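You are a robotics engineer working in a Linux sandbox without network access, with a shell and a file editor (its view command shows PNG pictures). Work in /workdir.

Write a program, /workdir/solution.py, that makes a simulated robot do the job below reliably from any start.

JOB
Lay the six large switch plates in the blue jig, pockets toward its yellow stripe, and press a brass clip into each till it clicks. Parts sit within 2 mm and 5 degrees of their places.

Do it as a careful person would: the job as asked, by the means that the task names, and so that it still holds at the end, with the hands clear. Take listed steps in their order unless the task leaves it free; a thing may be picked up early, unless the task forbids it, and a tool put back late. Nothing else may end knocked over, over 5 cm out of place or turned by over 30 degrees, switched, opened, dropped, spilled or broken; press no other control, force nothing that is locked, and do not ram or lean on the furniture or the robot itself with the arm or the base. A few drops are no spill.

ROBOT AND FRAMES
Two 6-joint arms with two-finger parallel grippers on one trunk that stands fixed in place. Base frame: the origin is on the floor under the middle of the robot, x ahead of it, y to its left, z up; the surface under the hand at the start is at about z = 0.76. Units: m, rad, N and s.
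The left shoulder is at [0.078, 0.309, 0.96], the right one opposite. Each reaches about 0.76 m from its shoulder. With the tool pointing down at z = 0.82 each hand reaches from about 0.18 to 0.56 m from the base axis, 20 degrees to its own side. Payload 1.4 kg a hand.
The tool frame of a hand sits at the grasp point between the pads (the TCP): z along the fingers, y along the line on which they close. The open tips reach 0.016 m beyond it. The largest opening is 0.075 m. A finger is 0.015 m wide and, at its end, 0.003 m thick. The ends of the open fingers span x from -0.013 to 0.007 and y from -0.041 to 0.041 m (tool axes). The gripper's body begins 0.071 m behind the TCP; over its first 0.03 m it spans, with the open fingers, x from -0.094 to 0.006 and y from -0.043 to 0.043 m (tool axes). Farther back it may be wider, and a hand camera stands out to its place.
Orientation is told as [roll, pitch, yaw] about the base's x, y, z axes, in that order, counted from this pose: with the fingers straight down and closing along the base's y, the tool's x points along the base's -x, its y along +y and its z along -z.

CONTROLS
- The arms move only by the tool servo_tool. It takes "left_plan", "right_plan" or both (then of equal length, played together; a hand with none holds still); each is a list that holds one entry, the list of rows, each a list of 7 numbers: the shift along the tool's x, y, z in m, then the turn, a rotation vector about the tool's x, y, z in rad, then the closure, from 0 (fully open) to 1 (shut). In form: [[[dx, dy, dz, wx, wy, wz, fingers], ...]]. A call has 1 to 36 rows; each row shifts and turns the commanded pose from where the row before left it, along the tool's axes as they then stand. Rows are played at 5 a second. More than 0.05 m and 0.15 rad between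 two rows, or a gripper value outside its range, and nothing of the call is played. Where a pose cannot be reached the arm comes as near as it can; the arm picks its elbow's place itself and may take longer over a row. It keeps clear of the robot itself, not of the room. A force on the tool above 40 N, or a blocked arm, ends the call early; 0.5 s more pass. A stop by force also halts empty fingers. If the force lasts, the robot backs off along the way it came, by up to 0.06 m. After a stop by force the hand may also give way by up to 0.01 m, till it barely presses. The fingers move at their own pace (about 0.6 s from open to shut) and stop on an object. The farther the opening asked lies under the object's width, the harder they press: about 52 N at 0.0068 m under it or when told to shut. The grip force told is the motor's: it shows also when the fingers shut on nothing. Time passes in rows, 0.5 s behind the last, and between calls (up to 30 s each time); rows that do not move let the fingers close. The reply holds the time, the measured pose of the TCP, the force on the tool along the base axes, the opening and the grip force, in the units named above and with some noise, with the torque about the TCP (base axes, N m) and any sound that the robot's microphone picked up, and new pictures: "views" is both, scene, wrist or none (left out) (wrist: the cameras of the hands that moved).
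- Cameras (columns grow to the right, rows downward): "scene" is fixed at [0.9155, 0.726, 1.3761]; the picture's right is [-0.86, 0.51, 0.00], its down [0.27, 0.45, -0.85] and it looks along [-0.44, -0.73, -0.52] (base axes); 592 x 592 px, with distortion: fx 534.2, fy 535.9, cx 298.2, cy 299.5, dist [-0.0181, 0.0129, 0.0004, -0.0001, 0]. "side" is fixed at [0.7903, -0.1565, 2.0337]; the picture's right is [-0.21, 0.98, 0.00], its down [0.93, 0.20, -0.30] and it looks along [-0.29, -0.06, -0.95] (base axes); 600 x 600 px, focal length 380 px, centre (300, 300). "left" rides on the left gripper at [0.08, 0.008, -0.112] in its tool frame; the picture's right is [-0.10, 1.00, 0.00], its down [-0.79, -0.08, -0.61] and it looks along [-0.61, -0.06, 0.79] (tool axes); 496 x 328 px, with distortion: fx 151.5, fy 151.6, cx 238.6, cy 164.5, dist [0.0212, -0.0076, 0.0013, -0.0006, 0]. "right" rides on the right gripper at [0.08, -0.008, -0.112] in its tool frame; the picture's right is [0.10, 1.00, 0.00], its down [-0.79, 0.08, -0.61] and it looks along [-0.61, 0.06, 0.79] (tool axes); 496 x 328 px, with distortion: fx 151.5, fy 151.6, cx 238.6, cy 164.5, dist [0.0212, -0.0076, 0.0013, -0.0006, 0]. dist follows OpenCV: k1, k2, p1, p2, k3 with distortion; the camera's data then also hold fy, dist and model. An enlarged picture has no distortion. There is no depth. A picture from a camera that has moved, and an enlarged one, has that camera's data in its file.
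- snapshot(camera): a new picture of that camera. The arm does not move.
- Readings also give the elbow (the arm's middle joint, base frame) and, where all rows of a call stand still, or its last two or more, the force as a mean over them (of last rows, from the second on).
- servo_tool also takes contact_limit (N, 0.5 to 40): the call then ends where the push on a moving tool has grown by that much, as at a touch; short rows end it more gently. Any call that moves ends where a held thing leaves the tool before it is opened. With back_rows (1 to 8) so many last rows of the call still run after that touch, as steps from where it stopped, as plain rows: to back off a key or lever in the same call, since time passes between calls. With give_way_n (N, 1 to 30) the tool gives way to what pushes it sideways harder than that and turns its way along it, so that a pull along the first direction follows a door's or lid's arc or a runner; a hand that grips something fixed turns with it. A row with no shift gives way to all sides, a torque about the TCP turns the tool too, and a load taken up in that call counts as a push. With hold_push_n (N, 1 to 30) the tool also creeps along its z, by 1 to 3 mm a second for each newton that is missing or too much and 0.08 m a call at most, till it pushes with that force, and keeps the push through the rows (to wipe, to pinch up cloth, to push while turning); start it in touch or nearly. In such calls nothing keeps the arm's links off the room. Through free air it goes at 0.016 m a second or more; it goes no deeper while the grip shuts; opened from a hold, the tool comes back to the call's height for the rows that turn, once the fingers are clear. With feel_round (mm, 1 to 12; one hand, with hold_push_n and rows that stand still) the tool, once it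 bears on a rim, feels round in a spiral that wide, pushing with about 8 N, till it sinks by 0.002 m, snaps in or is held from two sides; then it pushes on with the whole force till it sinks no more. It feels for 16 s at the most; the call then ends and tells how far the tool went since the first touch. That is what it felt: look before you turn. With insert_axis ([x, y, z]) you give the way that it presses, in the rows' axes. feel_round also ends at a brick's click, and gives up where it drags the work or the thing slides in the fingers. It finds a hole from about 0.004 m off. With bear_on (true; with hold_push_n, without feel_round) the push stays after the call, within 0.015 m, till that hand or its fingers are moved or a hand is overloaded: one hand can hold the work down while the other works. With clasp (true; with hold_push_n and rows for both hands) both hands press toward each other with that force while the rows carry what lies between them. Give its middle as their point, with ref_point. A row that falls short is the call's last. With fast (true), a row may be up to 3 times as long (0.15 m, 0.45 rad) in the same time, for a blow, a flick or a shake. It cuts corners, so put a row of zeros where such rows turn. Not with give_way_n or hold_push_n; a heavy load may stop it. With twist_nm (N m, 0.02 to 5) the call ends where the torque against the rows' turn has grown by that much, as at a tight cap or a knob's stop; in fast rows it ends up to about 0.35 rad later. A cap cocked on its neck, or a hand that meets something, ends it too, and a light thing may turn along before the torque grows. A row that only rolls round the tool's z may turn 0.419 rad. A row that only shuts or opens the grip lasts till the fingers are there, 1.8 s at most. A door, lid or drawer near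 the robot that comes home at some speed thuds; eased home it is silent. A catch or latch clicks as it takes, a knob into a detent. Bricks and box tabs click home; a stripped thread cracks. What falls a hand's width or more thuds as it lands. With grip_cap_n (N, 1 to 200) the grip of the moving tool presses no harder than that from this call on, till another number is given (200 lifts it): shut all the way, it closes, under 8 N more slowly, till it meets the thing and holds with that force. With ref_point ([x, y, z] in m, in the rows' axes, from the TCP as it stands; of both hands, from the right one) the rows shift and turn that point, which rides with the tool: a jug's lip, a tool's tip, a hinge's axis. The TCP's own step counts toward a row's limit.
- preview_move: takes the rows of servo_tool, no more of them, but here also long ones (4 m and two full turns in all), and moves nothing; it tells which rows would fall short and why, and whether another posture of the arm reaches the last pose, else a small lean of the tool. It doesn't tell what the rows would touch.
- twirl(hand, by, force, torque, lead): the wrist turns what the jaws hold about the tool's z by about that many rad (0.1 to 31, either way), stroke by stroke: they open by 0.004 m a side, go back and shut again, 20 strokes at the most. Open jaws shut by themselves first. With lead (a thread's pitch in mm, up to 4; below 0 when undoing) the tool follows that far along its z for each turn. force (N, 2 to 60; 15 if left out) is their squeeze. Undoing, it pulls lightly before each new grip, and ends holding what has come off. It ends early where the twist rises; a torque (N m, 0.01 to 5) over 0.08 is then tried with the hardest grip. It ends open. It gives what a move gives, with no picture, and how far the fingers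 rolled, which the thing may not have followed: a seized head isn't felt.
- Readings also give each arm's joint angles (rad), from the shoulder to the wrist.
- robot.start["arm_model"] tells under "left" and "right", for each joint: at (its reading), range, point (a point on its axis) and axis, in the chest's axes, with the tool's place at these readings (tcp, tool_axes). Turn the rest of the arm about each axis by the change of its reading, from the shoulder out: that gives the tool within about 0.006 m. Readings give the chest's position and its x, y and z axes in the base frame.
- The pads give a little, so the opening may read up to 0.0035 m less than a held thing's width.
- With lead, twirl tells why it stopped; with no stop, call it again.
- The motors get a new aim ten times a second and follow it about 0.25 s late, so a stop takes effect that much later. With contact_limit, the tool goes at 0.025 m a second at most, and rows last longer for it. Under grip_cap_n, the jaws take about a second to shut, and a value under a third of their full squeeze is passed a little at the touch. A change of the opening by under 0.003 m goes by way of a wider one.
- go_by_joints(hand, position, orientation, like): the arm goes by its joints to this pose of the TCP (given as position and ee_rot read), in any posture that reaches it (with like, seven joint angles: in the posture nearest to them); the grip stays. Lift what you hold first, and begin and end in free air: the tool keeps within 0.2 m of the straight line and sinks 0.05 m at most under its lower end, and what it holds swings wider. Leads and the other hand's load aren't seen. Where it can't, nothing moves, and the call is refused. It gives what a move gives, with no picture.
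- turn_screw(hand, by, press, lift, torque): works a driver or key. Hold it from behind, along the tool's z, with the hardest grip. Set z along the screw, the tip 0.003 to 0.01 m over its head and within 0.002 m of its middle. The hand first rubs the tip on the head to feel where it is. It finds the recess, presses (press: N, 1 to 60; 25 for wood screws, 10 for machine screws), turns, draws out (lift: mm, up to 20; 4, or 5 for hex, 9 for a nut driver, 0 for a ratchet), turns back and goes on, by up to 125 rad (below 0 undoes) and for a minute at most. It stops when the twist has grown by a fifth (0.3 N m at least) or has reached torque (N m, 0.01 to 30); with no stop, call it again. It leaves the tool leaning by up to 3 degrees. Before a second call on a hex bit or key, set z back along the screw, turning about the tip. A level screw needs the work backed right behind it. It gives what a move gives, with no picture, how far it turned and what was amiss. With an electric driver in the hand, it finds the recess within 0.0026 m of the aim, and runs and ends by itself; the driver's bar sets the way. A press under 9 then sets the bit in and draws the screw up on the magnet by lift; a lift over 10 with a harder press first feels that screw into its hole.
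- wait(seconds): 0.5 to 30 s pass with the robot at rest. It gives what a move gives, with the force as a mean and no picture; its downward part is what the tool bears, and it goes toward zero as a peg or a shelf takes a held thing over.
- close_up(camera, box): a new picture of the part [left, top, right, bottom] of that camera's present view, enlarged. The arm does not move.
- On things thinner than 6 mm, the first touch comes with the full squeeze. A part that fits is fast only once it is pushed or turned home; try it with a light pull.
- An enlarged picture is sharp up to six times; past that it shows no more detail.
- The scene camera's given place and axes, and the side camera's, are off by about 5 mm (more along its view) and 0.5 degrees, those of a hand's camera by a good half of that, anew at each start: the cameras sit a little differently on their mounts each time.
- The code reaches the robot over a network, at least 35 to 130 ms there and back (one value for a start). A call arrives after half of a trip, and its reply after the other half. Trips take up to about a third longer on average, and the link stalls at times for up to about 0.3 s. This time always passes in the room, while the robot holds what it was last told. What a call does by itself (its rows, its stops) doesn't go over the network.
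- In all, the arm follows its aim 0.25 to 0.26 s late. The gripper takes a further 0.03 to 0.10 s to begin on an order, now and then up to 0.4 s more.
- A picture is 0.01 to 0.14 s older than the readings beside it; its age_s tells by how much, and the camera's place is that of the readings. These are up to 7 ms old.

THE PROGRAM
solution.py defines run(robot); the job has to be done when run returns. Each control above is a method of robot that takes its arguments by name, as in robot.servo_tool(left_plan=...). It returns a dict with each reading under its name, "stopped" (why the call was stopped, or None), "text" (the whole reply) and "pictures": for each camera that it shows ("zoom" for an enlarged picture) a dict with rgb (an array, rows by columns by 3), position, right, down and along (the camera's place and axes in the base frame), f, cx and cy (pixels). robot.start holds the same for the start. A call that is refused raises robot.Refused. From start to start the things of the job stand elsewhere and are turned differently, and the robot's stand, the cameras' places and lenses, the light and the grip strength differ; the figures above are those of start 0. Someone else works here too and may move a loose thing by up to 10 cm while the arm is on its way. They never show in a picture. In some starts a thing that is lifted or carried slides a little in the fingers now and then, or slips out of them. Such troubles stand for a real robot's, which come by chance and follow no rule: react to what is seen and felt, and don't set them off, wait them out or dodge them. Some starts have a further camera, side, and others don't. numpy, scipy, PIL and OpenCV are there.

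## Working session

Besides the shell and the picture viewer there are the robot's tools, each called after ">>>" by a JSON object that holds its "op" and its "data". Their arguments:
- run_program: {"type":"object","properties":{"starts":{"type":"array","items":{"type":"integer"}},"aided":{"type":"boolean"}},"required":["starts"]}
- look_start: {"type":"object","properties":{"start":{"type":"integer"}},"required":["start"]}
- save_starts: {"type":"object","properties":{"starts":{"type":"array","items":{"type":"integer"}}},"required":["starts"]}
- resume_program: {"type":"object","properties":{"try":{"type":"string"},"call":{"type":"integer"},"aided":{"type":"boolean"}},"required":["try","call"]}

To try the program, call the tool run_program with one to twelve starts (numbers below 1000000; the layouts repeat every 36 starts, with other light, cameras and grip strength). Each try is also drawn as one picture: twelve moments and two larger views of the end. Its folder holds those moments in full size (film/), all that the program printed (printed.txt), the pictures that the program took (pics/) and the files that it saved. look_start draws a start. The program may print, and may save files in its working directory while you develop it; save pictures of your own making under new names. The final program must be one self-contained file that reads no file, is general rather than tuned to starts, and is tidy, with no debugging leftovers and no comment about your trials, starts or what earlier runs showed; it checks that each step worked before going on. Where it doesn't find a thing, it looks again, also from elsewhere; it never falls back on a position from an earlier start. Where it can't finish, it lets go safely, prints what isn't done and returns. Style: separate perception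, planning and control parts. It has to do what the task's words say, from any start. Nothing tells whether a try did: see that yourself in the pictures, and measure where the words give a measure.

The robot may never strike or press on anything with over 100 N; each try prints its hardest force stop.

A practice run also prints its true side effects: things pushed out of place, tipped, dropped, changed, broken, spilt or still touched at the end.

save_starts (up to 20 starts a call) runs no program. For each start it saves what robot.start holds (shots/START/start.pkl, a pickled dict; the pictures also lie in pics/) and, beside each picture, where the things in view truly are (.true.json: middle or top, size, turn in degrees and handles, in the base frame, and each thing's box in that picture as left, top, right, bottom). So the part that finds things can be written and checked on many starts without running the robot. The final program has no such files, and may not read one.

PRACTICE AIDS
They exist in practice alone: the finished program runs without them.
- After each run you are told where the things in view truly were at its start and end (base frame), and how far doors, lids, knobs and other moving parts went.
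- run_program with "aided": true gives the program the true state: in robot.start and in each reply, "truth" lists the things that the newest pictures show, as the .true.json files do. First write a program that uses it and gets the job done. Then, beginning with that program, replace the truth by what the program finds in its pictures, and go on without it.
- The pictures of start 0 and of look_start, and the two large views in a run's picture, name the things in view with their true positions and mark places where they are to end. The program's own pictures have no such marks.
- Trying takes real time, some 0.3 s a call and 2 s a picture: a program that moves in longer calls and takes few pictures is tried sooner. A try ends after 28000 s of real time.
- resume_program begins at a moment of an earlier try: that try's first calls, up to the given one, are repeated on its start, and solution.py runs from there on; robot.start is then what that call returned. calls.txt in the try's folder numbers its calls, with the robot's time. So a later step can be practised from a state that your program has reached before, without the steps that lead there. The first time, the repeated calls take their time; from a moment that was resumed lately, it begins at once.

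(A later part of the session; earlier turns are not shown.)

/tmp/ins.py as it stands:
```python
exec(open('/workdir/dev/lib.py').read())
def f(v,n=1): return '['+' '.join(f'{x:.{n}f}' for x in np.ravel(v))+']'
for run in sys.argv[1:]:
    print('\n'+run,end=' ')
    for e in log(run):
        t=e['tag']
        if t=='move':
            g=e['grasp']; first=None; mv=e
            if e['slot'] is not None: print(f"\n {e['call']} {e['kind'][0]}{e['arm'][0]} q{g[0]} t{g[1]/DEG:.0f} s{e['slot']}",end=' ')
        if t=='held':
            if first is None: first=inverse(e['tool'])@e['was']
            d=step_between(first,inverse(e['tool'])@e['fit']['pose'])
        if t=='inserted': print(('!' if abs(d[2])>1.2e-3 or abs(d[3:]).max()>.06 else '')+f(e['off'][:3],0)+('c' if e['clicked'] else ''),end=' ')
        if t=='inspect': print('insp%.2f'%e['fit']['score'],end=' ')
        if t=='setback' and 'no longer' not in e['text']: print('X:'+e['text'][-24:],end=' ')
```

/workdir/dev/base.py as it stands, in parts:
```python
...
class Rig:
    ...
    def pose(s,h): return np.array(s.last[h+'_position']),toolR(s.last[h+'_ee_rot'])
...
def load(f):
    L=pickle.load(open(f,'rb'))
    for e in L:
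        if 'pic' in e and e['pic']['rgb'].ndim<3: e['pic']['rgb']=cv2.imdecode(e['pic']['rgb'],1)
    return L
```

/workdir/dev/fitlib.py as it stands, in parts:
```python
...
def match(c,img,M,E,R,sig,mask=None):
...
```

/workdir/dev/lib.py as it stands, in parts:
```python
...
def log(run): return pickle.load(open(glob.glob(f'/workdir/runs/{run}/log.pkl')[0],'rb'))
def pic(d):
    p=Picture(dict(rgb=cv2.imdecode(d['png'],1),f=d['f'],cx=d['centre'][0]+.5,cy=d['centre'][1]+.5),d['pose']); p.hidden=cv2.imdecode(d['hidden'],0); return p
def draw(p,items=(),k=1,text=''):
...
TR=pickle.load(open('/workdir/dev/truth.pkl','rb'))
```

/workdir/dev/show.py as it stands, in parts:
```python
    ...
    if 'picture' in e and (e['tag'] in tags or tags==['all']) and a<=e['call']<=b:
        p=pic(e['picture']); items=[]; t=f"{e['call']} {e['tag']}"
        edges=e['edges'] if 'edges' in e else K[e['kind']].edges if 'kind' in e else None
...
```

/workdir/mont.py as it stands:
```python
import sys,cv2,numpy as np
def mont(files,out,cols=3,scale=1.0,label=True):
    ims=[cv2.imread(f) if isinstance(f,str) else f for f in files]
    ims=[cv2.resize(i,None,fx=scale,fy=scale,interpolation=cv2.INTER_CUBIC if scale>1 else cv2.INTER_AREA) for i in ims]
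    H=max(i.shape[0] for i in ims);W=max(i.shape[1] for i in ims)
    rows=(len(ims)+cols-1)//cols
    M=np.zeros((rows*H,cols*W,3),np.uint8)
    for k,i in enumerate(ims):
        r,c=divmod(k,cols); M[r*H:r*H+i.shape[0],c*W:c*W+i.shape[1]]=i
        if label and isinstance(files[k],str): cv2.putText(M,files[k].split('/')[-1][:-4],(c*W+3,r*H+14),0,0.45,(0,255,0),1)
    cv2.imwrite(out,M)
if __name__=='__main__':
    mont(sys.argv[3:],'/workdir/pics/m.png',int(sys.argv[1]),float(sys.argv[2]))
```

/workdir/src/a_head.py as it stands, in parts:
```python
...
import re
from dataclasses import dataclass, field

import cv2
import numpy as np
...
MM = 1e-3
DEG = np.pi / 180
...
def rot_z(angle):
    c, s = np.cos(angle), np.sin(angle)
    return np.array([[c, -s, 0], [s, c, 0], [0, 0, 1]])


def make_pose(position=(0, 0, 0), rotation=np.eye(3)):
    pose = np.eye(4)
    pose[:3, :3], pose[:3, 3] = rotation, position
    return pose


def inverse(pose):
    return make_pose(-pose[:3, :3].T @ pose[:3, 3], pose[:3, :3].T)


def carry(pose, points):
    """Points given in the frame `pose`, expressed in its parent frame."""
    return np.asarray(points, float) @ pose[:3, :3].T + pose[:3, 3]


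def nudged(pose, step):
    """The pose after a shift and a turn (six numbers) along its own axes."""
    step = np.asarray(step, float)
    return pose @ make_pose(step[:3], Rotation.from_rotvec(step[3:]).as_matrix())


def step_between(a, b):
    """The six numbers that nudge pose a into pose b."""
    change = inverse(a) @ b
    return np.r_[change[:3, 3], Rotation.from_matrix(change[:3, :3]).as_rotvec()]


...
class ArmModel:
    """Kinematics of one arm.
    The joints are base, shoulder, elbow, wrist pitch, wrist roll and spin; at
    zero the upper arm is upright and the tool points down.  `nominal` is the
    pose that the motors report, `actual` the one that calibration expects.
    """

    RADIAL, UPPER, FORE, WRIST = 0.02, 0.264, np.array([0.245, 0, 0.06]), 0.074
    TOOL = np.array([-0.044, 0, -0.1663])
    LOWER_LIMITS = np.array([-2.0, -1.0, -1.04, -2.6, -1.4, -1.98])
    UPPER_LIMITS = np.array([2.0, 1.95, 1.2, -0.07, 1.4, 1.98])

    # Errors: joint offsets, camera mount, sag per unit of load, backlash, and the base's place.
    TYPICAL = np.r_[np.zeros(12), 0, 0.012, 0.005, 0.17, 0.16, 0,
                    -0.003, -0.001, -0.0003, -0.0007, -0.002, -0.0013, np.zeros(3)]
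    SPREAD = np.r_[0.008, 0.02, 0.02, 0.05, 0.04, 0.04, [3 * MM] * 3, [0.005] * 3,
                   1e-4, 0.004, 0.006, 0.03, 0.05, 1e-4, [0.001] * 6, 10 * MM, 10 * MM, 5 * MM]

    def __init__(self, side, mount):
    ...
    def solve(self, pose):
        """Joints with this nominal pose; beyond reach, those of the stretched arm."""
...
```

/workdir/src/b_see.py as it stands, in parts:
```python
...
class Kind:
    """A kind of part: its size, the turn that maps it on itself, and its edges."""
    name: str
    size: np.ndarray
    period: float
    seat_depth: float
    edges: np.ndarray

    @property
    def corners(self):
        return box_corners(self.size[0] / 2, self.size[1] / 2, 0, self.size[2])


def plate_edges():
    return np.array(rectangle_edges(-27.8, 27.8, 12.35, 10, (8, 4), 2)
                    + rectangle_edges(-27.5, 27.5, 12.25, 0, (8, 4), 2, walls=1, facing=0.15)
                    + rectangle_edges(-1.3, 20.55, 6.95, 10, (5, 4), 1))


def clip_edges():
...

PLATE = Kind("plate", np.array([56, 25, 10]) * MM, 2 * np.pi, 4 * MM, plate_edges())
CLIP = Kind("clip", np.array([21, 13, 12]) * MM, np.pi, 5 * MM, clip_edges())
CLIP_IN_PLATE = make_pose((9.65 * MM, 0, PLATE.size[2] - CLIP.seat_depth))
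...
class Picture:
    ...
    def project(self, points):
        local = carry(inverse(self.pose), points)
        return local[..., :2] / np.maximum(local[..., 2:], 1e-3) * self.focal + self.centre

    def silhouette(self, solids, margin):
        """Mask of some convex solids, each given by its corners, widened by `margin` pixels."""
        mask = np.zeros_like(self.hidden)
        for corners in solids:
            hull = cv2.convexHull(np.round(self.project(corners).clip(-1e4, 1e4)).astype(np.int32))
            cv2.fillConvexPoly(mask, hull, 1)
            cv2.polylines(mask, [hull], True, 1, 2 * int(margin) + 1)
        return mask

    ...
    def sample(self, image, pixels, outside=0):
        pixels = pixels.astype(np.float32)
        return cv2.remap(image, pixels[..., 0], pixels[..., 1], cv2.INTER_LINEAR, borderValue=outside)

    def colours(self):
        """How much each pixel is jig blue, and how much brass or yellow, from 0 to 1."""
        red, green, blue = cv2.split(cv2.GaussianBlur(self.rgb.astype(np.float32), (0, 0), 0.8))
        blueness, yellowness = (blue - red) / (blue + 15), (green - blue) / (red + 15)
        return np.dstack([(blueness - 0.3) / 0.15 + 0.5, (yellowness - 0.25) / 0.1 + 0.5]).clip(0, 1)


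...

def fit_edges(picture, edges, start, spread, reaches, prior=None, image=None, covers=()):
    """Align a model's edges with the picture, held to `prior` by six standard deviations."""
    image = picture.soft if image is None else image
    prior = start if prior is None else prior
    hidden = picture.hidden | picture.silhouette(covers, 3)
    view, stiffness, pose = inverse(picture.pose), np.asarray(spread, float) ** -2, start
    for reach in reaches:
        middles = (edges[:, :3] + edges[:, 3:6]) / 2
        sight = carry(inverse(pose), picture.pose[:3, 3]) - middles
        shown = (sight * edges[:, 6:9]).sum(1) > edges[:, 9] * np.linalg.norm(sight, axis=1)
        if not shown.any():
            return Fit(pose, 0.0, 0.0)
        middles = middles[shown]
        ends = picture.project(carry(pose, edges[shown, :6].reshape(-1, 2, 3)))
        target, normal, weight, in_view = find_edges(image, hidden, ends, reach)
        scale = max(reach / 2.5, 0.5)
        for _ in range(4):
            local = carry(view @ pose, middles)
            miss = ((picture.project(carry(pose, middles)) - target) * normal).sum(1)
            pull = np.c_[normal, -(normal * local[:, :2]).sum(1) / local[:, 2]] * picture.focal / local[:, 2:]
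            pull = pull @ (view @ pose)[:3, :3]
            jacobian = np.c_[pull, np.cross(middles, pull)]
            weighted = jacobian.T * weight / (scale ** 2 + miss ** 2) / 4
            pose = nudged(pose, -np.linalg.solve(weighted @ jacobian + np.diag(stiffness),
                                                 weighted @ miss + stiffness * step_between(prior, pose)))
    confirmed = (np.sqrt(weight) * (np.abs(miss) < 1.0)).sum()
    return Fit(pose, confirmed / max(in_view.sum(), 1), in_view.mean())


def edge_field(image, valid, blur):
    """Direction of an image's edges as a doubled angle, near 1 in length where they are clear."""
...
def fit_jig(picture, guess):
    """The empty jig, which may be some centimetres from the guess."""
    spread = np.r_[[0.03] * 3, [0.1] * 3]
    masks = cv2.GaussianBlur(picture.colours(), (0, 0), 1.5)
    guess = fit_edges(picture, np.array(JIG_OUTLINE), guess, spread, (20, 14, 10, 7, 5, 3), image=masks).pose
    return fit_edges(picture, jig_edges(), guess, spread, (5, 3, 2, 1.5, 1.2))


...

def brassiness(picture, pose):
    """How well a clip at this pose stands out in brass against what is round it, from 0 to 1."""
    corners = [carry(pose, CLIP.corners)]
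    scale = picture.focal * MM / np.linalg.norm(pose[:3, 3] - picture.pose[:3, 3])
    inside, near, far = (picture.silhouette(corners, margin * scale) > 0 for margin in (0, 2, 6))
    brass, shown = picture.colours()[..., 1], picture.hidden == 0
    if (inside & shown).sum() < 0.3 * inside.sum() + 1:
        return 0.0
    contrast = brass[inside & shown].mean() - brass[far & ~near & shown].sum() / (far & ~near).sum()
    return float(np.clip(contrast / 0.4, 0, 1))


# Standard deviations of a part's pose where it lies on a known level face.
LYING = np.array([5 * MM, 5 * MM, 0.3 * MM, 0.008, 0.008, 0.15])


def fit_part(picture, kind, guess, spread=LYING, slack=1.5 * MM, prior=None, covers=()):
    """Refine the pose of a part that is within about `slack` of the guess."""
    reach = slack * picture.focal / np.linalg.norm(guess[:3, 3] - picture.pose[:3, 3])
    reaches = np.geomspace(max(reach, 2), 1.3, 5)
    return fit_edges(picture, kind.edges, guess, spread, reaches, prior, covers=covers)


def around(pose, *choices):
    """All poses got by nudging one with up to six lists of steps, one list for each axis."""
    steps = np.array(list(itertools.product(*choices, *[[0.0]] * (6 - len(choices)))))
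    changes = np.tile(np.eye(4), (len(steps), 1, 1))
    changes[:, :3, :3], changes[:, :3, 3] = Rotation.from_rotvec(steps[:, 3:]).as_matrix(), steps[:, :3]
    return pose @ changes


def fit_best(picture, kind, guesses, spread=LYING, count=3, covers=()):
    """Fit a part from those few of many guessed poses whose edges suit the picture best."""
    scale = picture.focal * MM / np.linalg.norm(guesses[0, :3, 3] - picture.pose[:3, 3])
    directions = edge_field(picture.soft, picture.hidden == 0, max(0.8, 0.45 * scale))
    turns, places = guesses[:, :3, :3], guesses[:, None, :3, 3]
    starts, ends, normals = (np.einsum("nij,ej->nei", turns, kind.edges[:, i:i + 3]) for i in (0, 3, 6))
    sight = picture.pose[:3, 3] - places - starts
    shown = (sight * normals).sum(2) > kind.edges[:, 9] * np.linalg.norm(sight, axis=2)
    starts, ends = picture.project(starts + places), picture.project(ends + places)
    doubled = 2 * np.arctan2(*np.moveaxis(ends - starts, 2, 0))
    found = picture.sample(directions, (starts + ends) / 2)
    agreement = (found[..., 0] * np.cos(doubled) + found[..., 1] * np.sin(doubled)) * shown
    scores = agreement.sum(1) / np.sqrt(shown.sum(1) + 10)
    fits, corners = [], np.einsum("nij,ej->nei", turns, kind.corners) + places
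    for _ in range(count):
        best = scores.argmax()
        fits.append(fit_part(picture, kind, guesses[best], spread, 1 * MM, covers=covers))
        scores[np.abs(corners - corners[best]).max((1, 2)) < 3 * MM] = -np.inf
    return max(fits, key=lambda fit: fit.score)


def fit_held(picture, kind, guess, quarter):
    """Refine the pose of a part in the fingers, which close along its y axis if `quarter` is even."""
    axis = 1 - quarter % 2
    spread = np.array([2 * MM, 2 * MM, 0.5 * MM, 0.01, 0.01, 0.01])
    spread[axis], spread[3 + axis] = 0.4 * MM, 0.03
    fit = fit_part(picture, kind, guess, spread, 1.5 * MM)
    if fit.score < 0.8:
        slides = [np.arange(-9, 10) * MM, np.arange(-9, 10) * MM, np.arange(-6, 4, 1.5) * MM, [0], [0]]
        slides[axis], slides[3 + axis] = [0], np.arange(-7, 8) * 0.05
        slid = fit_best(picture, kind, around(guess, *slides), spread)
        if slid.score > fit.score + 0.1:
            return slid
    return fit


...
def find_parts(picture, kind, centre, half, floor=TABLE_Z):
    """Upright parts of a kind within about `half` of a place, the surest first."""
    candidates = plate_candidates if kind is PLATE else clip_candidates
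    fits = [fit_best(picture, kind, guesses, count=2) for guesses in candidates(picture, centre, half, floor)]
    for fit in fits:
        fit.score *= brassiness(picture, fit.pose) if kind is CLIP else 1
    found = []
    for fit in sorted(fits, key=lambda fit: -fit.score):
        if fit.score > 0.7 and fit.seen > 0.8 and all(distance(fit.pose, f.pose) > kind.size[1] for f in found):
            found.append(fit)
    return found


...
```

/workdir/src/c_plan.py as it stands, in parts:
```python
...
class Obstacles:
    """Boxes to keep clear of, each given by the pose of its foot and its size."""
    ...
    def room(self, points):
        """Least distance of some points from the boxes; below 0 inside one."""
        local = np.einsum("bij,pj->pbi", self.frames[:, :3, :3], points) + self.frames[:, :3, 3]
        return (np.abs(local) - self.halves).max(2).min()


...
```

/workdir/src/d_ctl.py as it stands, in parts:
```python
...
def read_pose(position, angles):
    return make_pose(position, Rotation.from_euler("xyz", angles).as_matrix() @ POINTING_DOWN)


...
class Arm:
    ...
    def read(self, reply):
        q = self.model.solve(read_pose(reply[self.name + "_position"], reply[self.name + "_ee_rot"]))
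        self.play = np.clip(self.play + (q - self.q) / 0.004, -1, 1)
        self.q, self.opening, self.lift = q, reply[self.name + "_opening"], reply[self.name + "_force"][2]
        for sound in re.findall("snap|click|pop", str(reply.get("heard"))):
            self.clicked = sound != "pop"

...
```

View /workdir/pics/m.png

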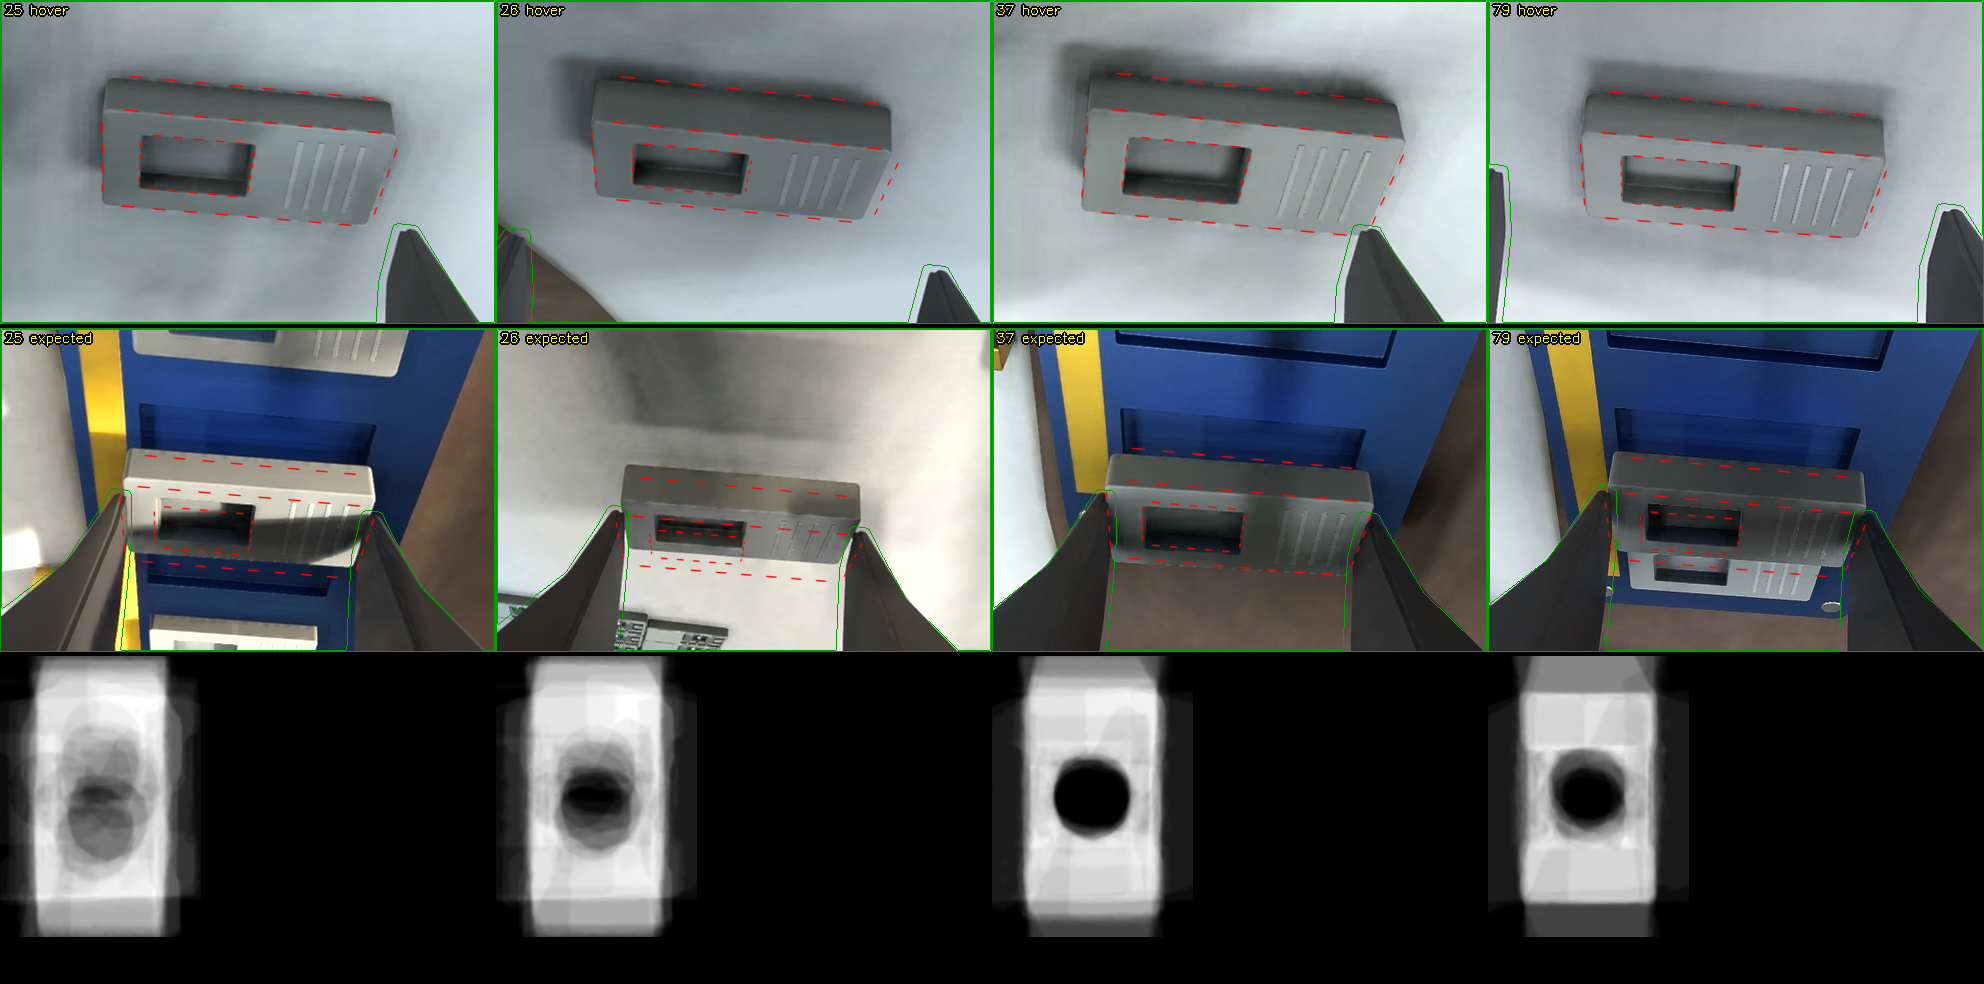

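```bash
cd /workdir && cat > /tmp/where.py <<'E'
exec(open('/workdir/dev/lib.py').read())
# where.py run x y [half_mm]: crops of all pictures that show a place
run=sys.argv[1]; pt=np.array([float(sys.argv[2]),float(sys.argv[3]),.766]); h=float(sys.argv[4])*MM if len(sys.argv)>4 else .02; ims=[]
for e in log(run):
    if 'picture' in e:
        p=pic(e['picture']); c=p.project(pt[None])[0]; d=np.linalg.norm(pt-p.pose[:3,3]); s=p.focal*h/d
        if 10<c[0]<486 and 10<c[1]<318 and not p.hidden[int(c[1]),int(c[0])] and carry(inverse(p.pose),pt)[2]>0:
            M=np.array([[80/s,0,80-c[0]*80/s],[0,80/s,80-c[1]*80/s]]); im=cv2.warpAffine(p.rgb[...,::-1],M,(160,160),flags=cv2.INTER_CUBIC)
            cv2.putText(im,f"{e['call']} {e['tag']}",(2,12),0,.45,(0,0,255)); ims.append(im)
print(len(ims)); k=max(1,int(np.ceil(len(ims)/30))); mont(ims[::k],'pics/m.png',10,1)
E
cp /tmp/where.py /tmp/ins.py dev/; python3 /tmp/where.py 017_start0 0.486 0.111
```

```text
30
```

View /workdir/pics/m.png

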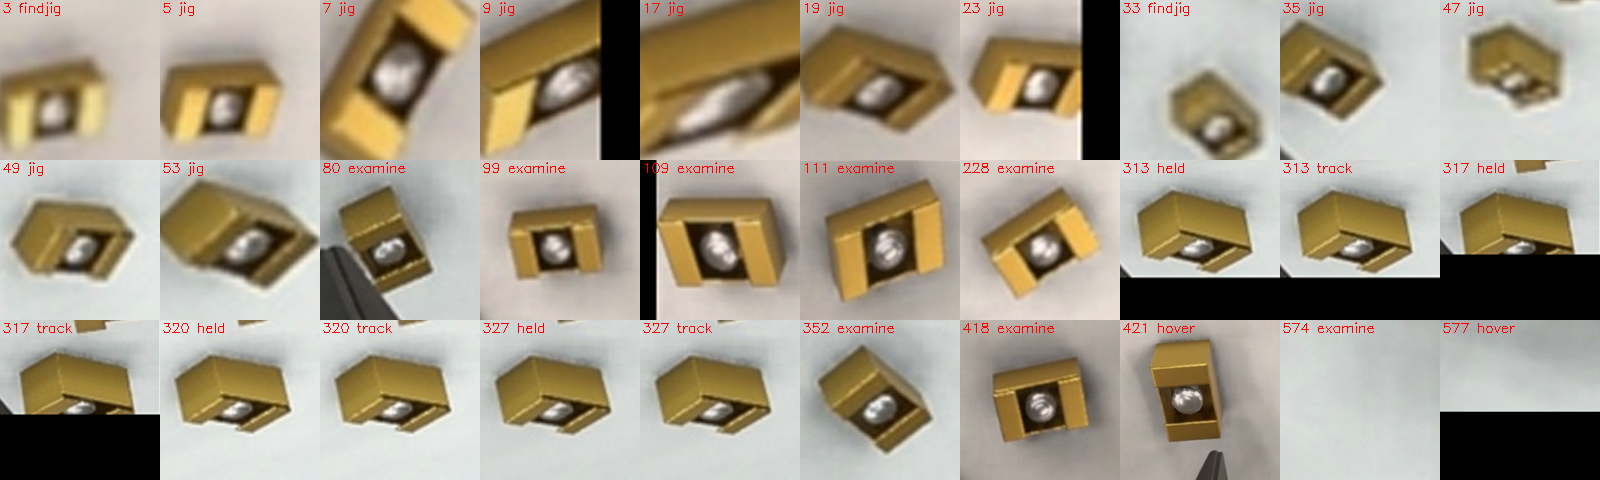

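```bash
cd /workdir && cat > /tmp/room.py <<'E'
exec(open('/workdir/dev/lib.py').read())
import collections
k=list(TR)[0]; print(type(TR),k); print(TR[k][0]) 
names=collections.Counter()
import re
for n in TR:
    for t in TR[n]: names[re.sub(r'[_ ]?\d+$','',t['name'])+str(np.round(np.array(t['size'])*1e3).astype(int))]+=1
print(names.most_common(40))
E
python3 /tmp/room.py | cut -c1-2500
```

```text
<class 'dict'> 0
{'name': 'large switch plate', 'centre': [0.63, -0.176, 0.765], 'size': [0.056, 0.025, 0.01], 'yaw': -3.0, 'tilt': 0, 'foot_top_z': [0.76, 0.77], 'box': [87, 202, 104, 213]}Traceback (most recent call last):
  File "/tmp/room.py", line 7, in <module>
    for t in TR[n]: names[re.sub(r'[_ ]?\d+$','',t['name'])+str(np.round(np.array(t['size'])*1e3).astype(int))]+=1
                                                                                  ~^^^^^^^^
KeyError: 'size'
```

View /workdir/runs/017_start0/film.png

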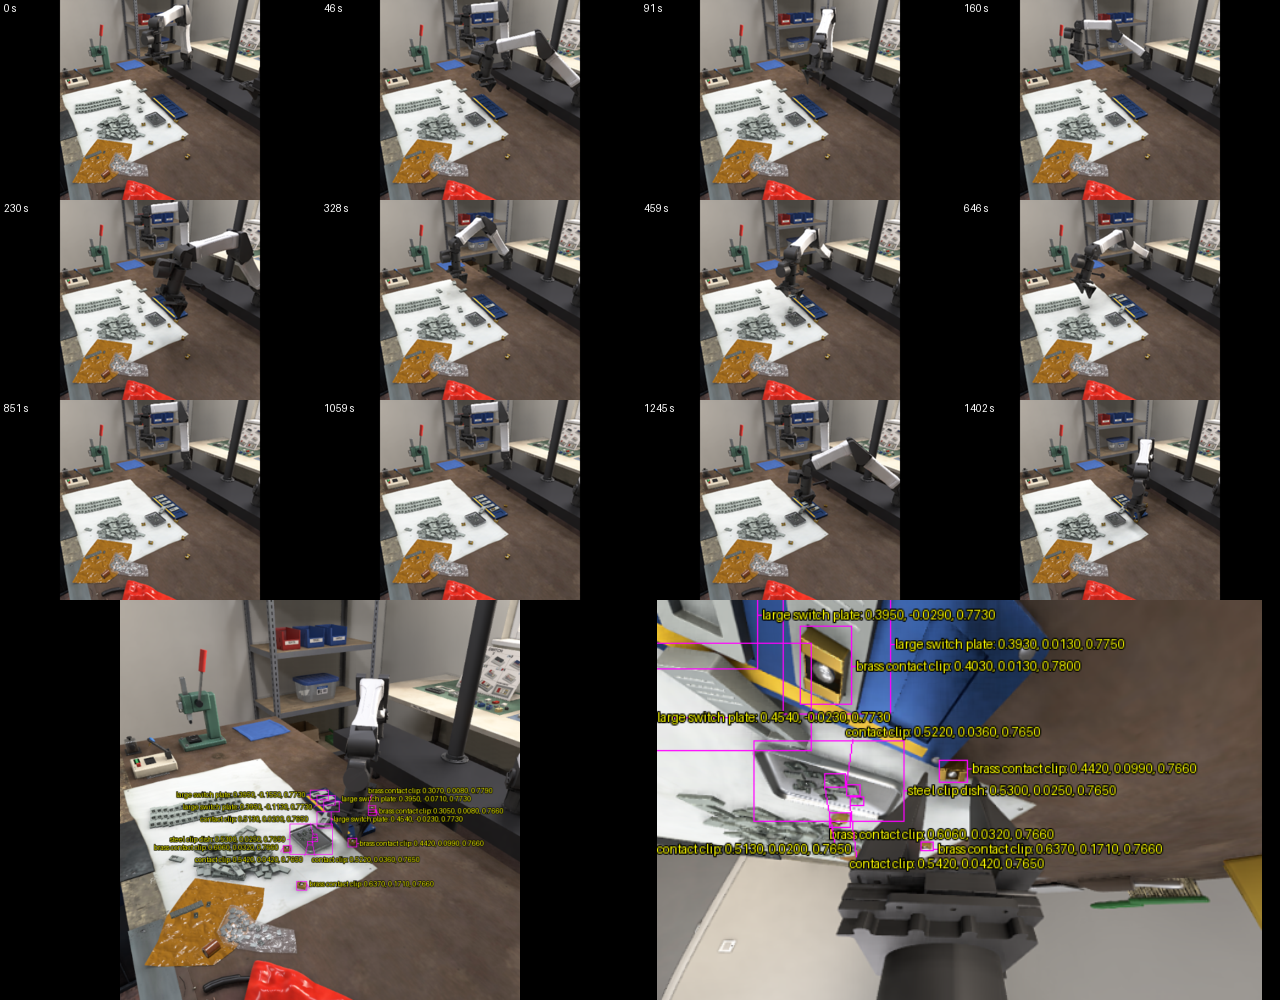

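```bash
cd /workdir && cat > /tmp/room.py <<'E'
exec(open('/workdir/dev/lib.py').read())
import collections
names=collections.Counter(); gaps=collections.defaultdict(list)
for n in TR:
    T=[t for t in TR[n] if 'size' in t and 'yaw' in t]
    for t in TR[n]: names[t['name']+str(np.round(np.array(t.get('size',0))*1e3).astype(int))]+=1
    for t in T:
        if 'large' in t['name'] or 'brass' in t['name']:
            P=make_pose((*t['centre'][:2],.76),rot_z(t['yaw']*DEG)); h=np.array(t['size'][:2])/2
            pts=carry(P,[(x*h[0],y*h[1],.003) for x in np.linspace(-1,1,9) for y in np.linspace(-1,1,5)])
            for u in T:
                if u is not t:
                    g=Obstacles([(make_pose((*u['centre'][:2],.75),rot_z(u['yaw']*DEG)),np.r_[u['size'][:2],.03])]).room(pts)
                    if g<.03: gaps[t['name'][:5],u['name']].append(int(g*1e3))
print(names.most_common(14))
for k,v in gaps.items(): print(k,sorted(v)[:30],len(v))
E
python3 /tmp/room.py | cut -c1-900
```

```text
[('large switch plate[56 25 10]', 216), ('brass contact clip[21 13 12]', 216), ('contact clip[14  8  3]', 75), ('microfibre cloth0', 11), ('moulded switch plate[37 17  5]', 11), ('press lever0', 10), ('assembled switch plate[37 17  5]', 9), ('steel clip dish[110  80  11]', 7), ('press ram0', 3)]
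('large', 'large switch plate') [14, 16, 16, 16, 16, 17, 17, 17, 18, 18, 19, 20, 20, 20, 20, 20, 20, 20, 20, 21, 21, 21, 22, 22, 22, 23, 23, 23, 23, 24] 68
('brass', 'brass contact clip') [16, 17, 18, 18, 19, 19, 19, 19, 20, 20, 21, 21, 21, 22, 22, 23, 23, 23, 24, 24, 24, 24, 24, 25, 25, 25, 25, 26, 26, 26] 40
('brass', 'contact clip') [27, 27, 27, 29, 29] 5
('brass', 'large switch plate') [24, 26, 28, 29] 4
('large', 'brass contact clip') [19, 24, 26, 26, 28] 5
('brass', 'steel clip dish') [20, 26, 26, 27] 4
('brass', 'moulded switch plate') [19, 28] 2
```

```bash
cd /workdir && cat > /tmp/oor.py <<'E'
exec(open('/workdir/dev/lib.py').read())
import os
for run in sorted(os.listdir('runs')):
    if run[:3]!='017': continue
    L=[e for e in log(run) if e['tag']=='call' and e['n']=='servo_tool']
    for i,e in enumerate(L):
        if 'out of reach' in e['r']['text'] or e['r']['stopped']:
            s='left' if 'left_plan' in e['kw'] else 'right'; m=ArmModel(1 if s=='left' else -1,np.eye(4))
            P=lambda e:read_pose(e['r'][s+'_position'],e['r'][s+'_ee_rot'])
            x=[l for l in e['r']['text'].split('\n') if l and not l.startswith(('left_','right_','chest','t:','left joints','right joints'))]
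            print(run,e['call'],s,len(e['kw'][s+'_plan'][0]),'from',P(L[i-1])[:3,3],m.solve(P(L[i-1])).round(2),'to',P(e)[:3,3],m.solve(P(e)).round(2),'dt %.1f'%(e['t']-L[i-1]['t']),' '.join(x)[:330])
E
python3 /tmp/oor.py; python3 dev/trace.py 017_start1 435 470 | cut -c1-500;  python3 dev/trace.py 017_start0 145 235 | cut -c1-420
```

```text
017_start0 156 right 13 from [ 0.438 -0.309  0.782] [-0.02  0.73  0.06 -0.83  0.02  0.08] to [ 0.396 -0.116  0.812] [ 0.44  0.68  0.02 -0.74  0.02 -0.46] dt 3.3 stopped in row 13 (right hand): the held thing left the tool; the commanded pose is now the measured one
017_start0 202 right 14 from [ 0.556 -0.11   0.79 ] [ 0.34  1.07 -0.62 -0.7   0.28  0.9 ] to [ 0.43  -0.017  0.818] [ 0.65  0.71 -0.05 -1.01 -0.08 -0.3 ] dt 2.9 stopped in row 12 (right hand): the held thing left the tool; the commanded pose is now the measured one
017_start0 216 right 11 from [ 0.507 -0.067  0.786] [ 0.56  0.97 -0.39 -0.63  0.01  1.87] to [0.395 0.019 0.813] [ 0.82  0.96 -0.49 -0.52  0.01  0.74] dt 3.0 stopped in row 11 (right hand): the held thing left the tool; the commanded pose is now the measured one
017_start1 484 left 13 from [0.48  0.075 0.824] [-0.4   1.05 -0.7  -0.35 -0.05  0.94] to [0.474 0.086 0.817] [-0.32  1.31 -1.09 -0.05 -0.26  0.84] dt 2.0 left hand out of reach, approached as far as the arm can: row 5 (row 5: joint 4 at its end (1 is at the shoulder); short by 0.005 m and 0.07 rad)
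017_start1 487 left 4 from [0.474 0.086 0.817] [-0.32  1.32 -1.12 -0.03 -0.26  0.84] to [0.466 0.088 0.807] [-0.32  1.31 -1.06 -0.05 -0.26  0.84] dt 1.0 left hand out of reach, approached as far as the arm can: row 2 (row 2: joint 4 at its end (1 is at the shoulder); short by 0.006 m and 0.0 rad)
017_start25 546 left 4 from [0.293 0.023 0.799] [-0.88  1.14 -0.62 -0.09  0.03  0.05] to [0.294 0.022 0.809] [-0.88  1.14 -0.66 -0.05  0.03  0.05] dt 1.5 left hand out of reach, approached as far as the arm can: row 4 (row 4: joint 4 at its end (1 is at the shoulder); short by 0.005 m and 0.0 rad)
017_start25 549 left 4 from [0.294 0.022 0.809] [-0.88  1.14 -0.66 -0.05  0.03  0.05] to [0.294 0.023 0.809] [-0.87  1.14 -0.65 -0.05  0.03  0.05] dt 1.2 left hand out of reach, approached as far as the arm can: row 3 (row 3: joint 4 at its end (1 is at the shoulder); short by 0.006 m and 0.0 rad)

435 t923 clip l q0 t0 a0 g7.0 [0.564 0.282 0.760]>2 hov 0.69[-3.2 -2.8 -0.1] a[-1.7 -2.9 -2.3]q-0.58 a[-0.0 -0.7 1.0] a[0.2 0.9 0.7] grip[-0.1 1.1 0.6] o-1.0 h0.86 a[0.6 0.5 0.7]q0.10 h0.75[0.0 0.0 -6.1][1 -146 -1] j0.76[-0.9 0.2 -0.8] IN[1.4 1.4 1.3] p10:5N p16:7N p22:9N p28:12N p34:15N a[-0.6 -2.3 -1.0]q-0.17 a[-0.2 -0.5 -0.0] grip[-1.3 0.5 0.3] o-0.9 p10:3N p16:5N p22:8N p28:10N p34:12N a[-0.4 -1.4 -1.0]q-0.17 a[-1.1 -0.3 0.9] 
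insp0.91[-0.0 -0.1 0.3][18 -1 -2] 
149 t328 plate r q0 t0 a0 g7.0 [0.427 -0.314 0.760]>1 hov 0.96[0.2 -1.0 -0.1] a[1.2 1.0 -1.1]q0.07 a[-0.2 -1.1 -0.5] grip[-2.0 -1.0 -0.5] o-0.9 <156 stopped in row 13 (right hand): the held thing left the tool; the commanded pose is now the measured one> 
  156 SETBACK the right arm stopped: stopped in row 13 (right hand): the held thing left the tool; the commanded pose is now the measured one 
161 t353 plate r q0 t0 a0 g7.0 [0.432 -0.457 0.760]>0 hov 0.97[-1.1 1.8 -0.1] a[1.1 3.2 -1.4]q0.05 a[-0.1 0.7 -0.4] grip[0.0 0.7 -0.4] o-1.1 h0.97 a[2.9 0.9 -0.2]q0.24 a[0.5 0.6 -0.9] h0.88 IN[-1.0 -0.4 1.9] insp0.91[-0.4 -0.2 0.4][22 3 2] 
180 t393 plate r q0 t0 a0 g7.0 [0.571 -0.398 0.760]>1 hov 0.62[-3.8 -3.7 -0.1] a[-0.1 3.2 -2.4]q-0.76 a[0.3 1.2 -0.4] grip[0.5 1.2 -0.6] o-25.0 
  186 SETBACK the fingers did not close on the plate 
  192 SETBACK a plate is no longer where it was 
194 t424 plate r q0 t18 a0 g7.0 [0.546 -0.110 0.760]>4 hov 0.56[-2.8 -3.6 -0.2] a[-0.4 -0.0 -2.8]q-0.64 a[-1.8 0.1 -1.1] a[0.7 -0.4 0.6] grip[0.8 -0.2 0.6] o-1.3 <202 stopped in row 12 (right hand): the held thing left the tool; the commanded pose is now the measured one> 
  202 SETBACK the right arm stopped: stopped in row 12 (right hand): the held thing left the tool; the commanded pose is now the measured one 
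209 t458 plate r q1 t0 a0 g7.0 [0.497 -0.074 0.760]>4 hov 0.80[2.4 -4.1 -0.2] a[-4.3 3.3 0.5]q-0.44 a[0.9 0.4 0.7] grip[0.5 0.5 0.7] o-1.0 <216 stopped in row 11 (right hand): the held thing left the tool; the commanded pose is now the measured one> 
  216 SETBACK the right arm stopped: stopped in row 11 (right hand): the held thing left the tool; the commanded pose is now the measured one 
```

```bash
cd /workdir && rm -rf src_v2 && cp -r src src_v2 && cat > /tmp/ed1.py <<'E'
import re
def sub(f,a,b,n=1):
    p=f'/workdir/src/{f}.py'; s=open(p).read(); assert s.count(a)>=1,(f,a[:60]); assert n==0 or s.count(a)==n,(f,a[:60],s.count(a)); open(p,'w').write(s.replace(a,b))
def fn(f,name,new,cls=False):
    p=f'/workdir/src/{f}.py'; s=open(p).read()
    m=re.search(r'^( *)(def|class) '+name+r'\b.*\n(?:\1 .*\n|\n(?=\n*\1 ))*',s,re.M); assert m,name
    e=m.end()
    if not new: e+=len(re.match(r'\n*',s[e:]).group())
    open(p,'w').write(s[:m.start()]+(new.strip('\n')+'\n' if new else '')+s[e:])
E
cp /tmp/ed1.py dev/ed.py; cat > /tmp/e2.py <<'E'
exec(open('/workdir/dev/ed.py').read())
sub('a_head','from dataclasses import dataclass, field\n','from dataclasses import dataclass, field\nfrom functools import cached_property\n')
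sub('a_head','1.2, -0.07, 1.4, 1.98]','1.2, -0.09, 1.4, 1.98]')
sub('b_see','''    """A kind of part: its size, the turn that maps it on itself, and its edges."""''','''    """A kind of part: its size, the turn that maps it on itself, and its edges.

    `lying` holds the standard deviations of its pose on a level face.  A plate is
    large enough for a picture to tell its height; a clip is not.
    """''')
sub('b_see','    edges: np.ndarray\n','    edges: np.ndarray\n    lying: np.ndarray\n')
sub('b_see','''2 * np.pi, 4 * MM, plate_edges())''','''2 * np.pi, 4 * MM, plate_edges(),
             np.array([5 * MM, 5 * MM, 2.5 * MM, 0.015, 0.015, 0.15]))''')
sub('b_see','''np.pi, 5 * MM, clip_edges())''','''np.pi, 5 * MM, clip_edges(),
            np.array([5 * MM, 5 * MM, 0.3 * MM, 0.008, 0.008, 0.15]))''')
sub('b_see','    def colours(self):','    @cached_property\n    def colours(self):')
sub('b_see','.colours()','.colours',0)
sub('b_see','''    def silhouette(self, solids, margin):''','''    def scale(self, pose):
        """Pixels to a millimetre at a pose."""
        return self.focal * MM / np.linalg.norm(pose[:3, 3] - self.pose[:3, 3])

    def silhouette(self, solids, margin):''')
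sub('b_see','(np.abs(miss) < 1.0)).sum()','(np.abs(miss) < max(1.0, 0.3 * picture.scale(pose)))).sum()')
fn('b_see','brassiness','''
def likeness(picture, kind, poses):
    """How well the colours suit a part at each of some poses, from 0 to 1.

    A plate is neither blue nor brass.  A clip is brass, with a steel ball in its top.
    """
    def shares(image, points):
        pixels = picture.project(np.einsum("nij,ej->nei", poses[:, :3, :3], points) + poses[:, None, :3, 3])
        shown = picture.sample(picture.hidden.astype(np.float32), pixels, 1) < 0.5
        return (picture.sample(image, pixels) * shown).sum(1) / np.maximum(shown.sum(1), 1)

    if kind is PLATE:
        face = np.array(list(itertools.product(np.linspace(-26, 26, 7), (-10.5, 10.5), [10]))) * MM
        return np.clip(1.3 - 1.5 * shares(picture.colours.max(2), face), 0, 1)
    brass = cv2.GaussianBlur(picture.colours[..., 1], (0, 0), 0.5 * picture.scale(poses[0]))
    body = np.array([(x, y, z) for x, z in ((-9.5, 2), (-9.5, 11), (-6, 12), (6, 12), (9.5, 11), (9.5, 2))
                     for y in (-5, 0, 5)]) * MM
    ball = np.array([(0, 0, 12), (1.5, 0, 11.5), (-1.5, 0, 11.5), (0, 1.5, 11.5), (0, -1.5, 11.5)]) * MM
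    return np.clip(2.5 * shares(brass, body) - 1.1, 0, 1) * np.clip(1.3 - 1.3 * shares(brass, ball), 0, 1)
''')
sub('b_see','''# Standard deviations of a part's pose where it lies on a known level face.
LYING = np.array([5 * MM, 5 * MM, 0.3 * MM, 0.008, 0.008, 0.15])


''','')
fn('b_see','fit_part','''
def fit_part(picture, kind, guess, spread=None, slack=1.5 * MM, covers=()):
    """Refine the pose of a part that is within about `slack` of the guess."""
    reaches = np.geomspace(max(slack / MM * picture.scale(guess), 2), 1.3, 5)
    fit = fit_edges(picture, kind.edges, guess, kind.lying if spread is None else spread, reaches, covers=covers)
    fit.score *= likeness(picture, kind, fit.pose[None])[0]
    return fit
''')
sub('b_see','def fit_best(picture, kind, guesses, spread=LYING, count=3','def fit_best(picture, kind, guesses, spread=None, count=3')
sub('b_see','''    scale = picture.focal * MM / np.linalg.norm(guesses[0, :3, 3] - picture.pose[:3, 3])
    directions = edge_field(picture.soft, picture.hidden == 0, max(0.8, 0.45 * scale))''','''    directions = edge_field(picture.soft, picture.hidden == 0, max(0.8, 0.45 * picture.scale(guesses[0])))''')
sub('b_see','    scores = agreement.sum(1) / np.sqrt(shown.sum(1) + 10)\n','    scores = agreement.sum(1) / np.sqrt(shown.sum(1) + 10) * likeness(picture, kind, guesses)\n')
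sub('b_see','def fit_edges(picture, edges, start, spread, reaches, prior=None, image=None, covers=()):\n    """Align a model\'s edges with the picture, held to `prior` by six standard deviations."""','def fit_edges(picture, edges, start, spread, reaches, image=None, covers=()):\n    """Align a model\'s edges with the picture, held to the start by six standard deviations."""')
sub('b_see','    prior = start if prior is None else prior\n','')
sub('b_see','step_between(prior, pose)','step_between(start, pose)')
fn('b_see','fit_held','''
def fit_lying(picture, kind, guess):
    """Refine the pose of a loose part from a close view."""
    steps = np.arange(-5, 6) * MM
    heights = np.array([-4, -1, 2]) * MM if kind is PLATE else [0]
    return fit_best(picture, kind, around(guess, steps, steps, heights, [0], [0], (-0.06, 0, 0.06)))


def fit_held(picture, kind, guess, quarter, thorough):
    """Refine the pose of a part in the fingers, which close along its y axis if `quarter` is even.

    One picture does not tell how deep the part sits, so that is kept.  If `thorough`,
    it may have slid far across the fingers or turned between them.
    """
    axis = 1 - quarter % 2
    spread = np.array([2 * MM, 2 * MM, 0.3 * MM, 0.01, 0.01, 0.01])
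    spread[axis], spread[3 + axis] = 0.4 * MM, 0.02

    def search(slides, turns):
        steps = [slides * MM, slides * MM, [0], [0], [0]]
        steps[axis], steps[3 + axis] = [0], turns
        return fit_best(picture, kind, around(guess, *steps), spread)

    if not thorough:
        return fit_part(picture, kind, guess, spread, 0.8 * MM)
    fit = search(np.arange(-3, 3.1, 0.5), [0])
    if fit.score < 0.75:
        slid = search(np.arange(-12, 12.1, 0.5), np.arange(-8, 9) * 0.05)
        if slid.score > max(fit.score + 0.15, 0.65):
            return slid
    return fit
''')
sub('b_see','''    for fit in fits:
        fit.score *= brassiness(picture, fit.pose) if kind is CLIP else 1
''','')
E
python3 /tmp/e2.py && cat > /tmp/held3.py <<'E'
exec(open('/workdir/dev/lib.py').read())
S=pickle.load(open('/tmp/heldset.pkl','rb')); K={'plate':PLATE,'clip':CLIP}
sc={'plate':[],'clip':[]}; hs={'plate':[],'clip':[]}
for i,o in enumerate(S):
    kind=K[o['move']['kind']]; q=o['move']['grasp'][0]; axis=1-q%2; held=o['held']
    e=o['hover']; f=fit_lying(pic(e['picture']),kind,e['was']); hs[kind.name].append(f.score)
    d=step_between(e['fit']['pose'],f.pose); d[axis]=0; held=nudged(held,np.r_[d[:3],0,0,0])
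    s=[]
    for e in o['pics'][::2]:
        g=e['tool']@held; f=fit_held(pic(e['picture']),kind,g,q,True); d=step_between(g,f.pose)
        s.append((f.score,d[1-axis]*1e3,d[2]*1e3,d[3+axis]*1e3)); sc[kind.name].append(f.score)
    s=np.array(s)
    if s[:,0].min()<0.6 or np.ptp(s[:,1])>0.8 or abs(s[:,1]).max()>2 or abs(s[:,3]).max()>50:
        print(i,o['run'][4:],o['pics'][0]['call'],kind.name,'q',q,'t%.0f'%(o['move']['grasp'][1]/DEG),' '.join('%.2f(%.1f,%.0f)'%tuple(r[[0,1,3]]) for r in s))
for k in sc: print(k,np.percentile(sc[k],[0,5,25,50,75]).round(2),np.percentile(hs[k],[0,5,25,50,75]).round(2))
E
python3 /tmp/held3.py; cat /tmp/det2.py | head -40
```

```text
4 start0 313 plate q 0 t21 0.87(0.0,17) 0.85(1.7,-15) 0.82(2.2,-36)
6 start0 397 clip q 0 t0 0.75(0.2,-0) 0.72(4.9,-398)
7 start0 427 clip q 0 t6 0.00(-0.7,-2) 0.00(-3.6,0) 0.00(3.9,-2) 0.00(-3.6,-1)
8 start0 506 clip q 0 t9 0.78(2.3,-140) 0.72(2.3,-140) 0.58(-0.1,-8) 0.72(2.4,-141) 0.49(0.6,3)
19 start1 444 clip q 0 t0 0.85(-0.3,-7) 0.24(2.6,-0)
25 start14 281 plate q 1 t15 0.83(-2.8,1)
26 start14 310 plate q 1 t30 0.60(-5.5,-20)
28 start14 356 clip q 2 t0 0.76(2.0,-4) 0.61(2.4,-5) 0.83(1.7,4) 0.67(1.7,3) 0.78(1.8,3)
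30 start14 460 clip q 0 t0 0.61(-1.2,3) 0.61(-1.2,-1) 0.67(-1.1,1) 0.59(-0.5,-2) 0.67(-1.5,-3)
33 start14 598 clip q 1 t0 1.00(1.4,101)
34 start14 624 clip q 3 t0 0.73(2.7,6) 0.90(2.7,5)
40 start2 290 plate q 2 t33 0.84(-3.8,-1)
45 start2 454 plate q 1 t0 0.99(2.4,20) 1.00(2.4,19) 1.00(2.4,19) 1.00(2.4,18) 0.95(1.6,-7)
47 start2 533 clip q 2 t12 0.46(-0.2,9) 0.67(-0.3,12) 0.67(-0.3,13) 0.74(-3.2,408) 0.46(-0.5,3)
49 start2 604 clip q 2 t18 0.40(0.8,-4) 0.09(0.9,-9) 0.21(0.9,-9) 0.60(1.1,-8) 0.54(1.0,-5)
56 start25 353 clip q 2 t0 0.89(1.0,4) 0.89(0.7,92) 0.89(1.2,-2) 0.78(1.6,15) 0.78(1.5,19)
60 start25 526 clip q 0 t0 0.68(-0.3,-3) 0.72(2.4,-287)
69 start30 442 clip q 0 t15 0.67(3.8,-1) 0.25(3.7,3) 0.29(3.8,1) 0.84(5.8,-103) 0.61(3.6,8)
71 start30 538 clip q 2 t15 0.69(-1.1,2) 0.09(-1.2,3) 0.11(-1.1,0) 0.71(2.5,-415) 0.67(-2.2,8)
79 start7 326 plate q 1 t21 0.72(-3.2,-15) 0.77(-3.0,-27) 0.78(-3.0,-26) 0.77(-3.0,-25) 0.74(-3.3,-13)
84 start7 618 clip q 3 t18 0.86(-4.6,-154) 0.84(-3.7,-4)
97 start8 486 clip q 0 t15 0.78(-1.2,11) 0.74(3.0,-407) 0.57(-0.8,1) 0.90(1.7,-135) 0.61(-0.9,4)
plate [0.6  0.73 0.88 0.94 1.  ] [0.88 0.9  0.93 0.97 1.  ]
clip [0.   0.19 0.67 0.78 0.86] [0.11 0.59 0.83 0.88 0.92]
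exec(open('/workdir/dev/lib.py').read())
JT=pickle.load(open('dev/jigtrue.pkl','rb'))
lk=likeness
likeness=lambda *a:1.0
ims=[]; st={}
for run in sys.argv[1:]:
    L=log(run); s=int(run.split('start')[1])%36; e=[e for e in L if e['tag']=='cal'][0]; J=e['jig']
    W=J@inverse(make_pose((*JT[s],0.772)))
    for e in L:
        if e['tag']=='survey':
            p=pic(e['picture']); out=[]; bad=0
            for kind,nm in((PLATE,'large'),(CLIP,'brass')):
                tr=[W@make_pose((*t['centre'][:2],0.76),rot_z(t['yaw']*DEG)) for t in TR[s] if nm in t['name']]
                F=find_parts(p,kind,e['point'],0.14); D=st.setdefault(kind.name,dict(tp=[],fp=[],z=[]))
                for f in F:
                    k=min(tr,key=lambda t:distance(t,f.pose)); ok=distance(k,f.pose)<0.006 and abs(wrapped(yaw_of(f.pose)-yaw_of(k),kind.period))<0.15
                    D['tp' if ok else 'fp'].append((round(f.score,2),round(lk(p,kind,f.pose),2))); 
                    if not ok: out.append((kind.edges,f.pose)); bad=1
            if bad: ims.append(draw(p,out))
for k,D in st.items(): print(k,len(D['tp']),np.array(sorted(D['tp'])[:8]).tolist(),'fp',len(D['fp']),np.array(sorted(D['fp'])[-12:]).tolist())
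if ims: mont(ims[:9],'pics/m.png',3,1)
```

```bash
cd /workdir && cat > /tmp/held4.py <<'E'
exec(open('/workdir/dev/lib.py').read())
S=pickle.load(open('/tmp/heldset.pkl','rb')); K={'plate':PLATE,'clip':CLIP}; ims=[];ims2=[]
for i,j in ((30,0),(47,0),(49,2),(71,2),(97,2),(33,0)):
    o=S[i]; e=o['pics'][j]; p=pic(e['picture']); g=e['tool']@o['held']; q=o['move']['grasp'][0]; axis=1-q%2
    spread=np.array([2*MM,2*MM,.3*MM,.01,.01,.01]); spread[axis]=.4*MM; spread[3+axis]=.02
    f=fit_part(p,CLIP,g,spread); c=p.project(carry(f.pose,[(0,0,.006)]))[0].astype(int)
    crop=lambda im:cv2.copyMakeBorder(im,200,200,160,160,0)[c[1]*3:c[1]*3+400,c[0]*3:c[0]*3+320].copy()
    im=crop(draw(p,[(CLIP.edges,f.pose)],3)); cv2.putText(im,f"{i} {f.score:.2f} sc{p.scale(f.pose):.1f} l{likeness(p,CLIP,f.pose[None])[0]:.2f}",(4,14),0,.5,(0,255,255)); ims.append(im)
    ims2.append(crop(cv2.resize(cv2.cvtColor((p.colours[...,1]*255).astype(np.uint8),cv2.COLOR_GRAY2BGR),None,fx=3,fy=3)))
mont(ims+ims2,'pics/m.png',6,1)
E
python3 /tmp/held4.py
```

```text
(no output)
```

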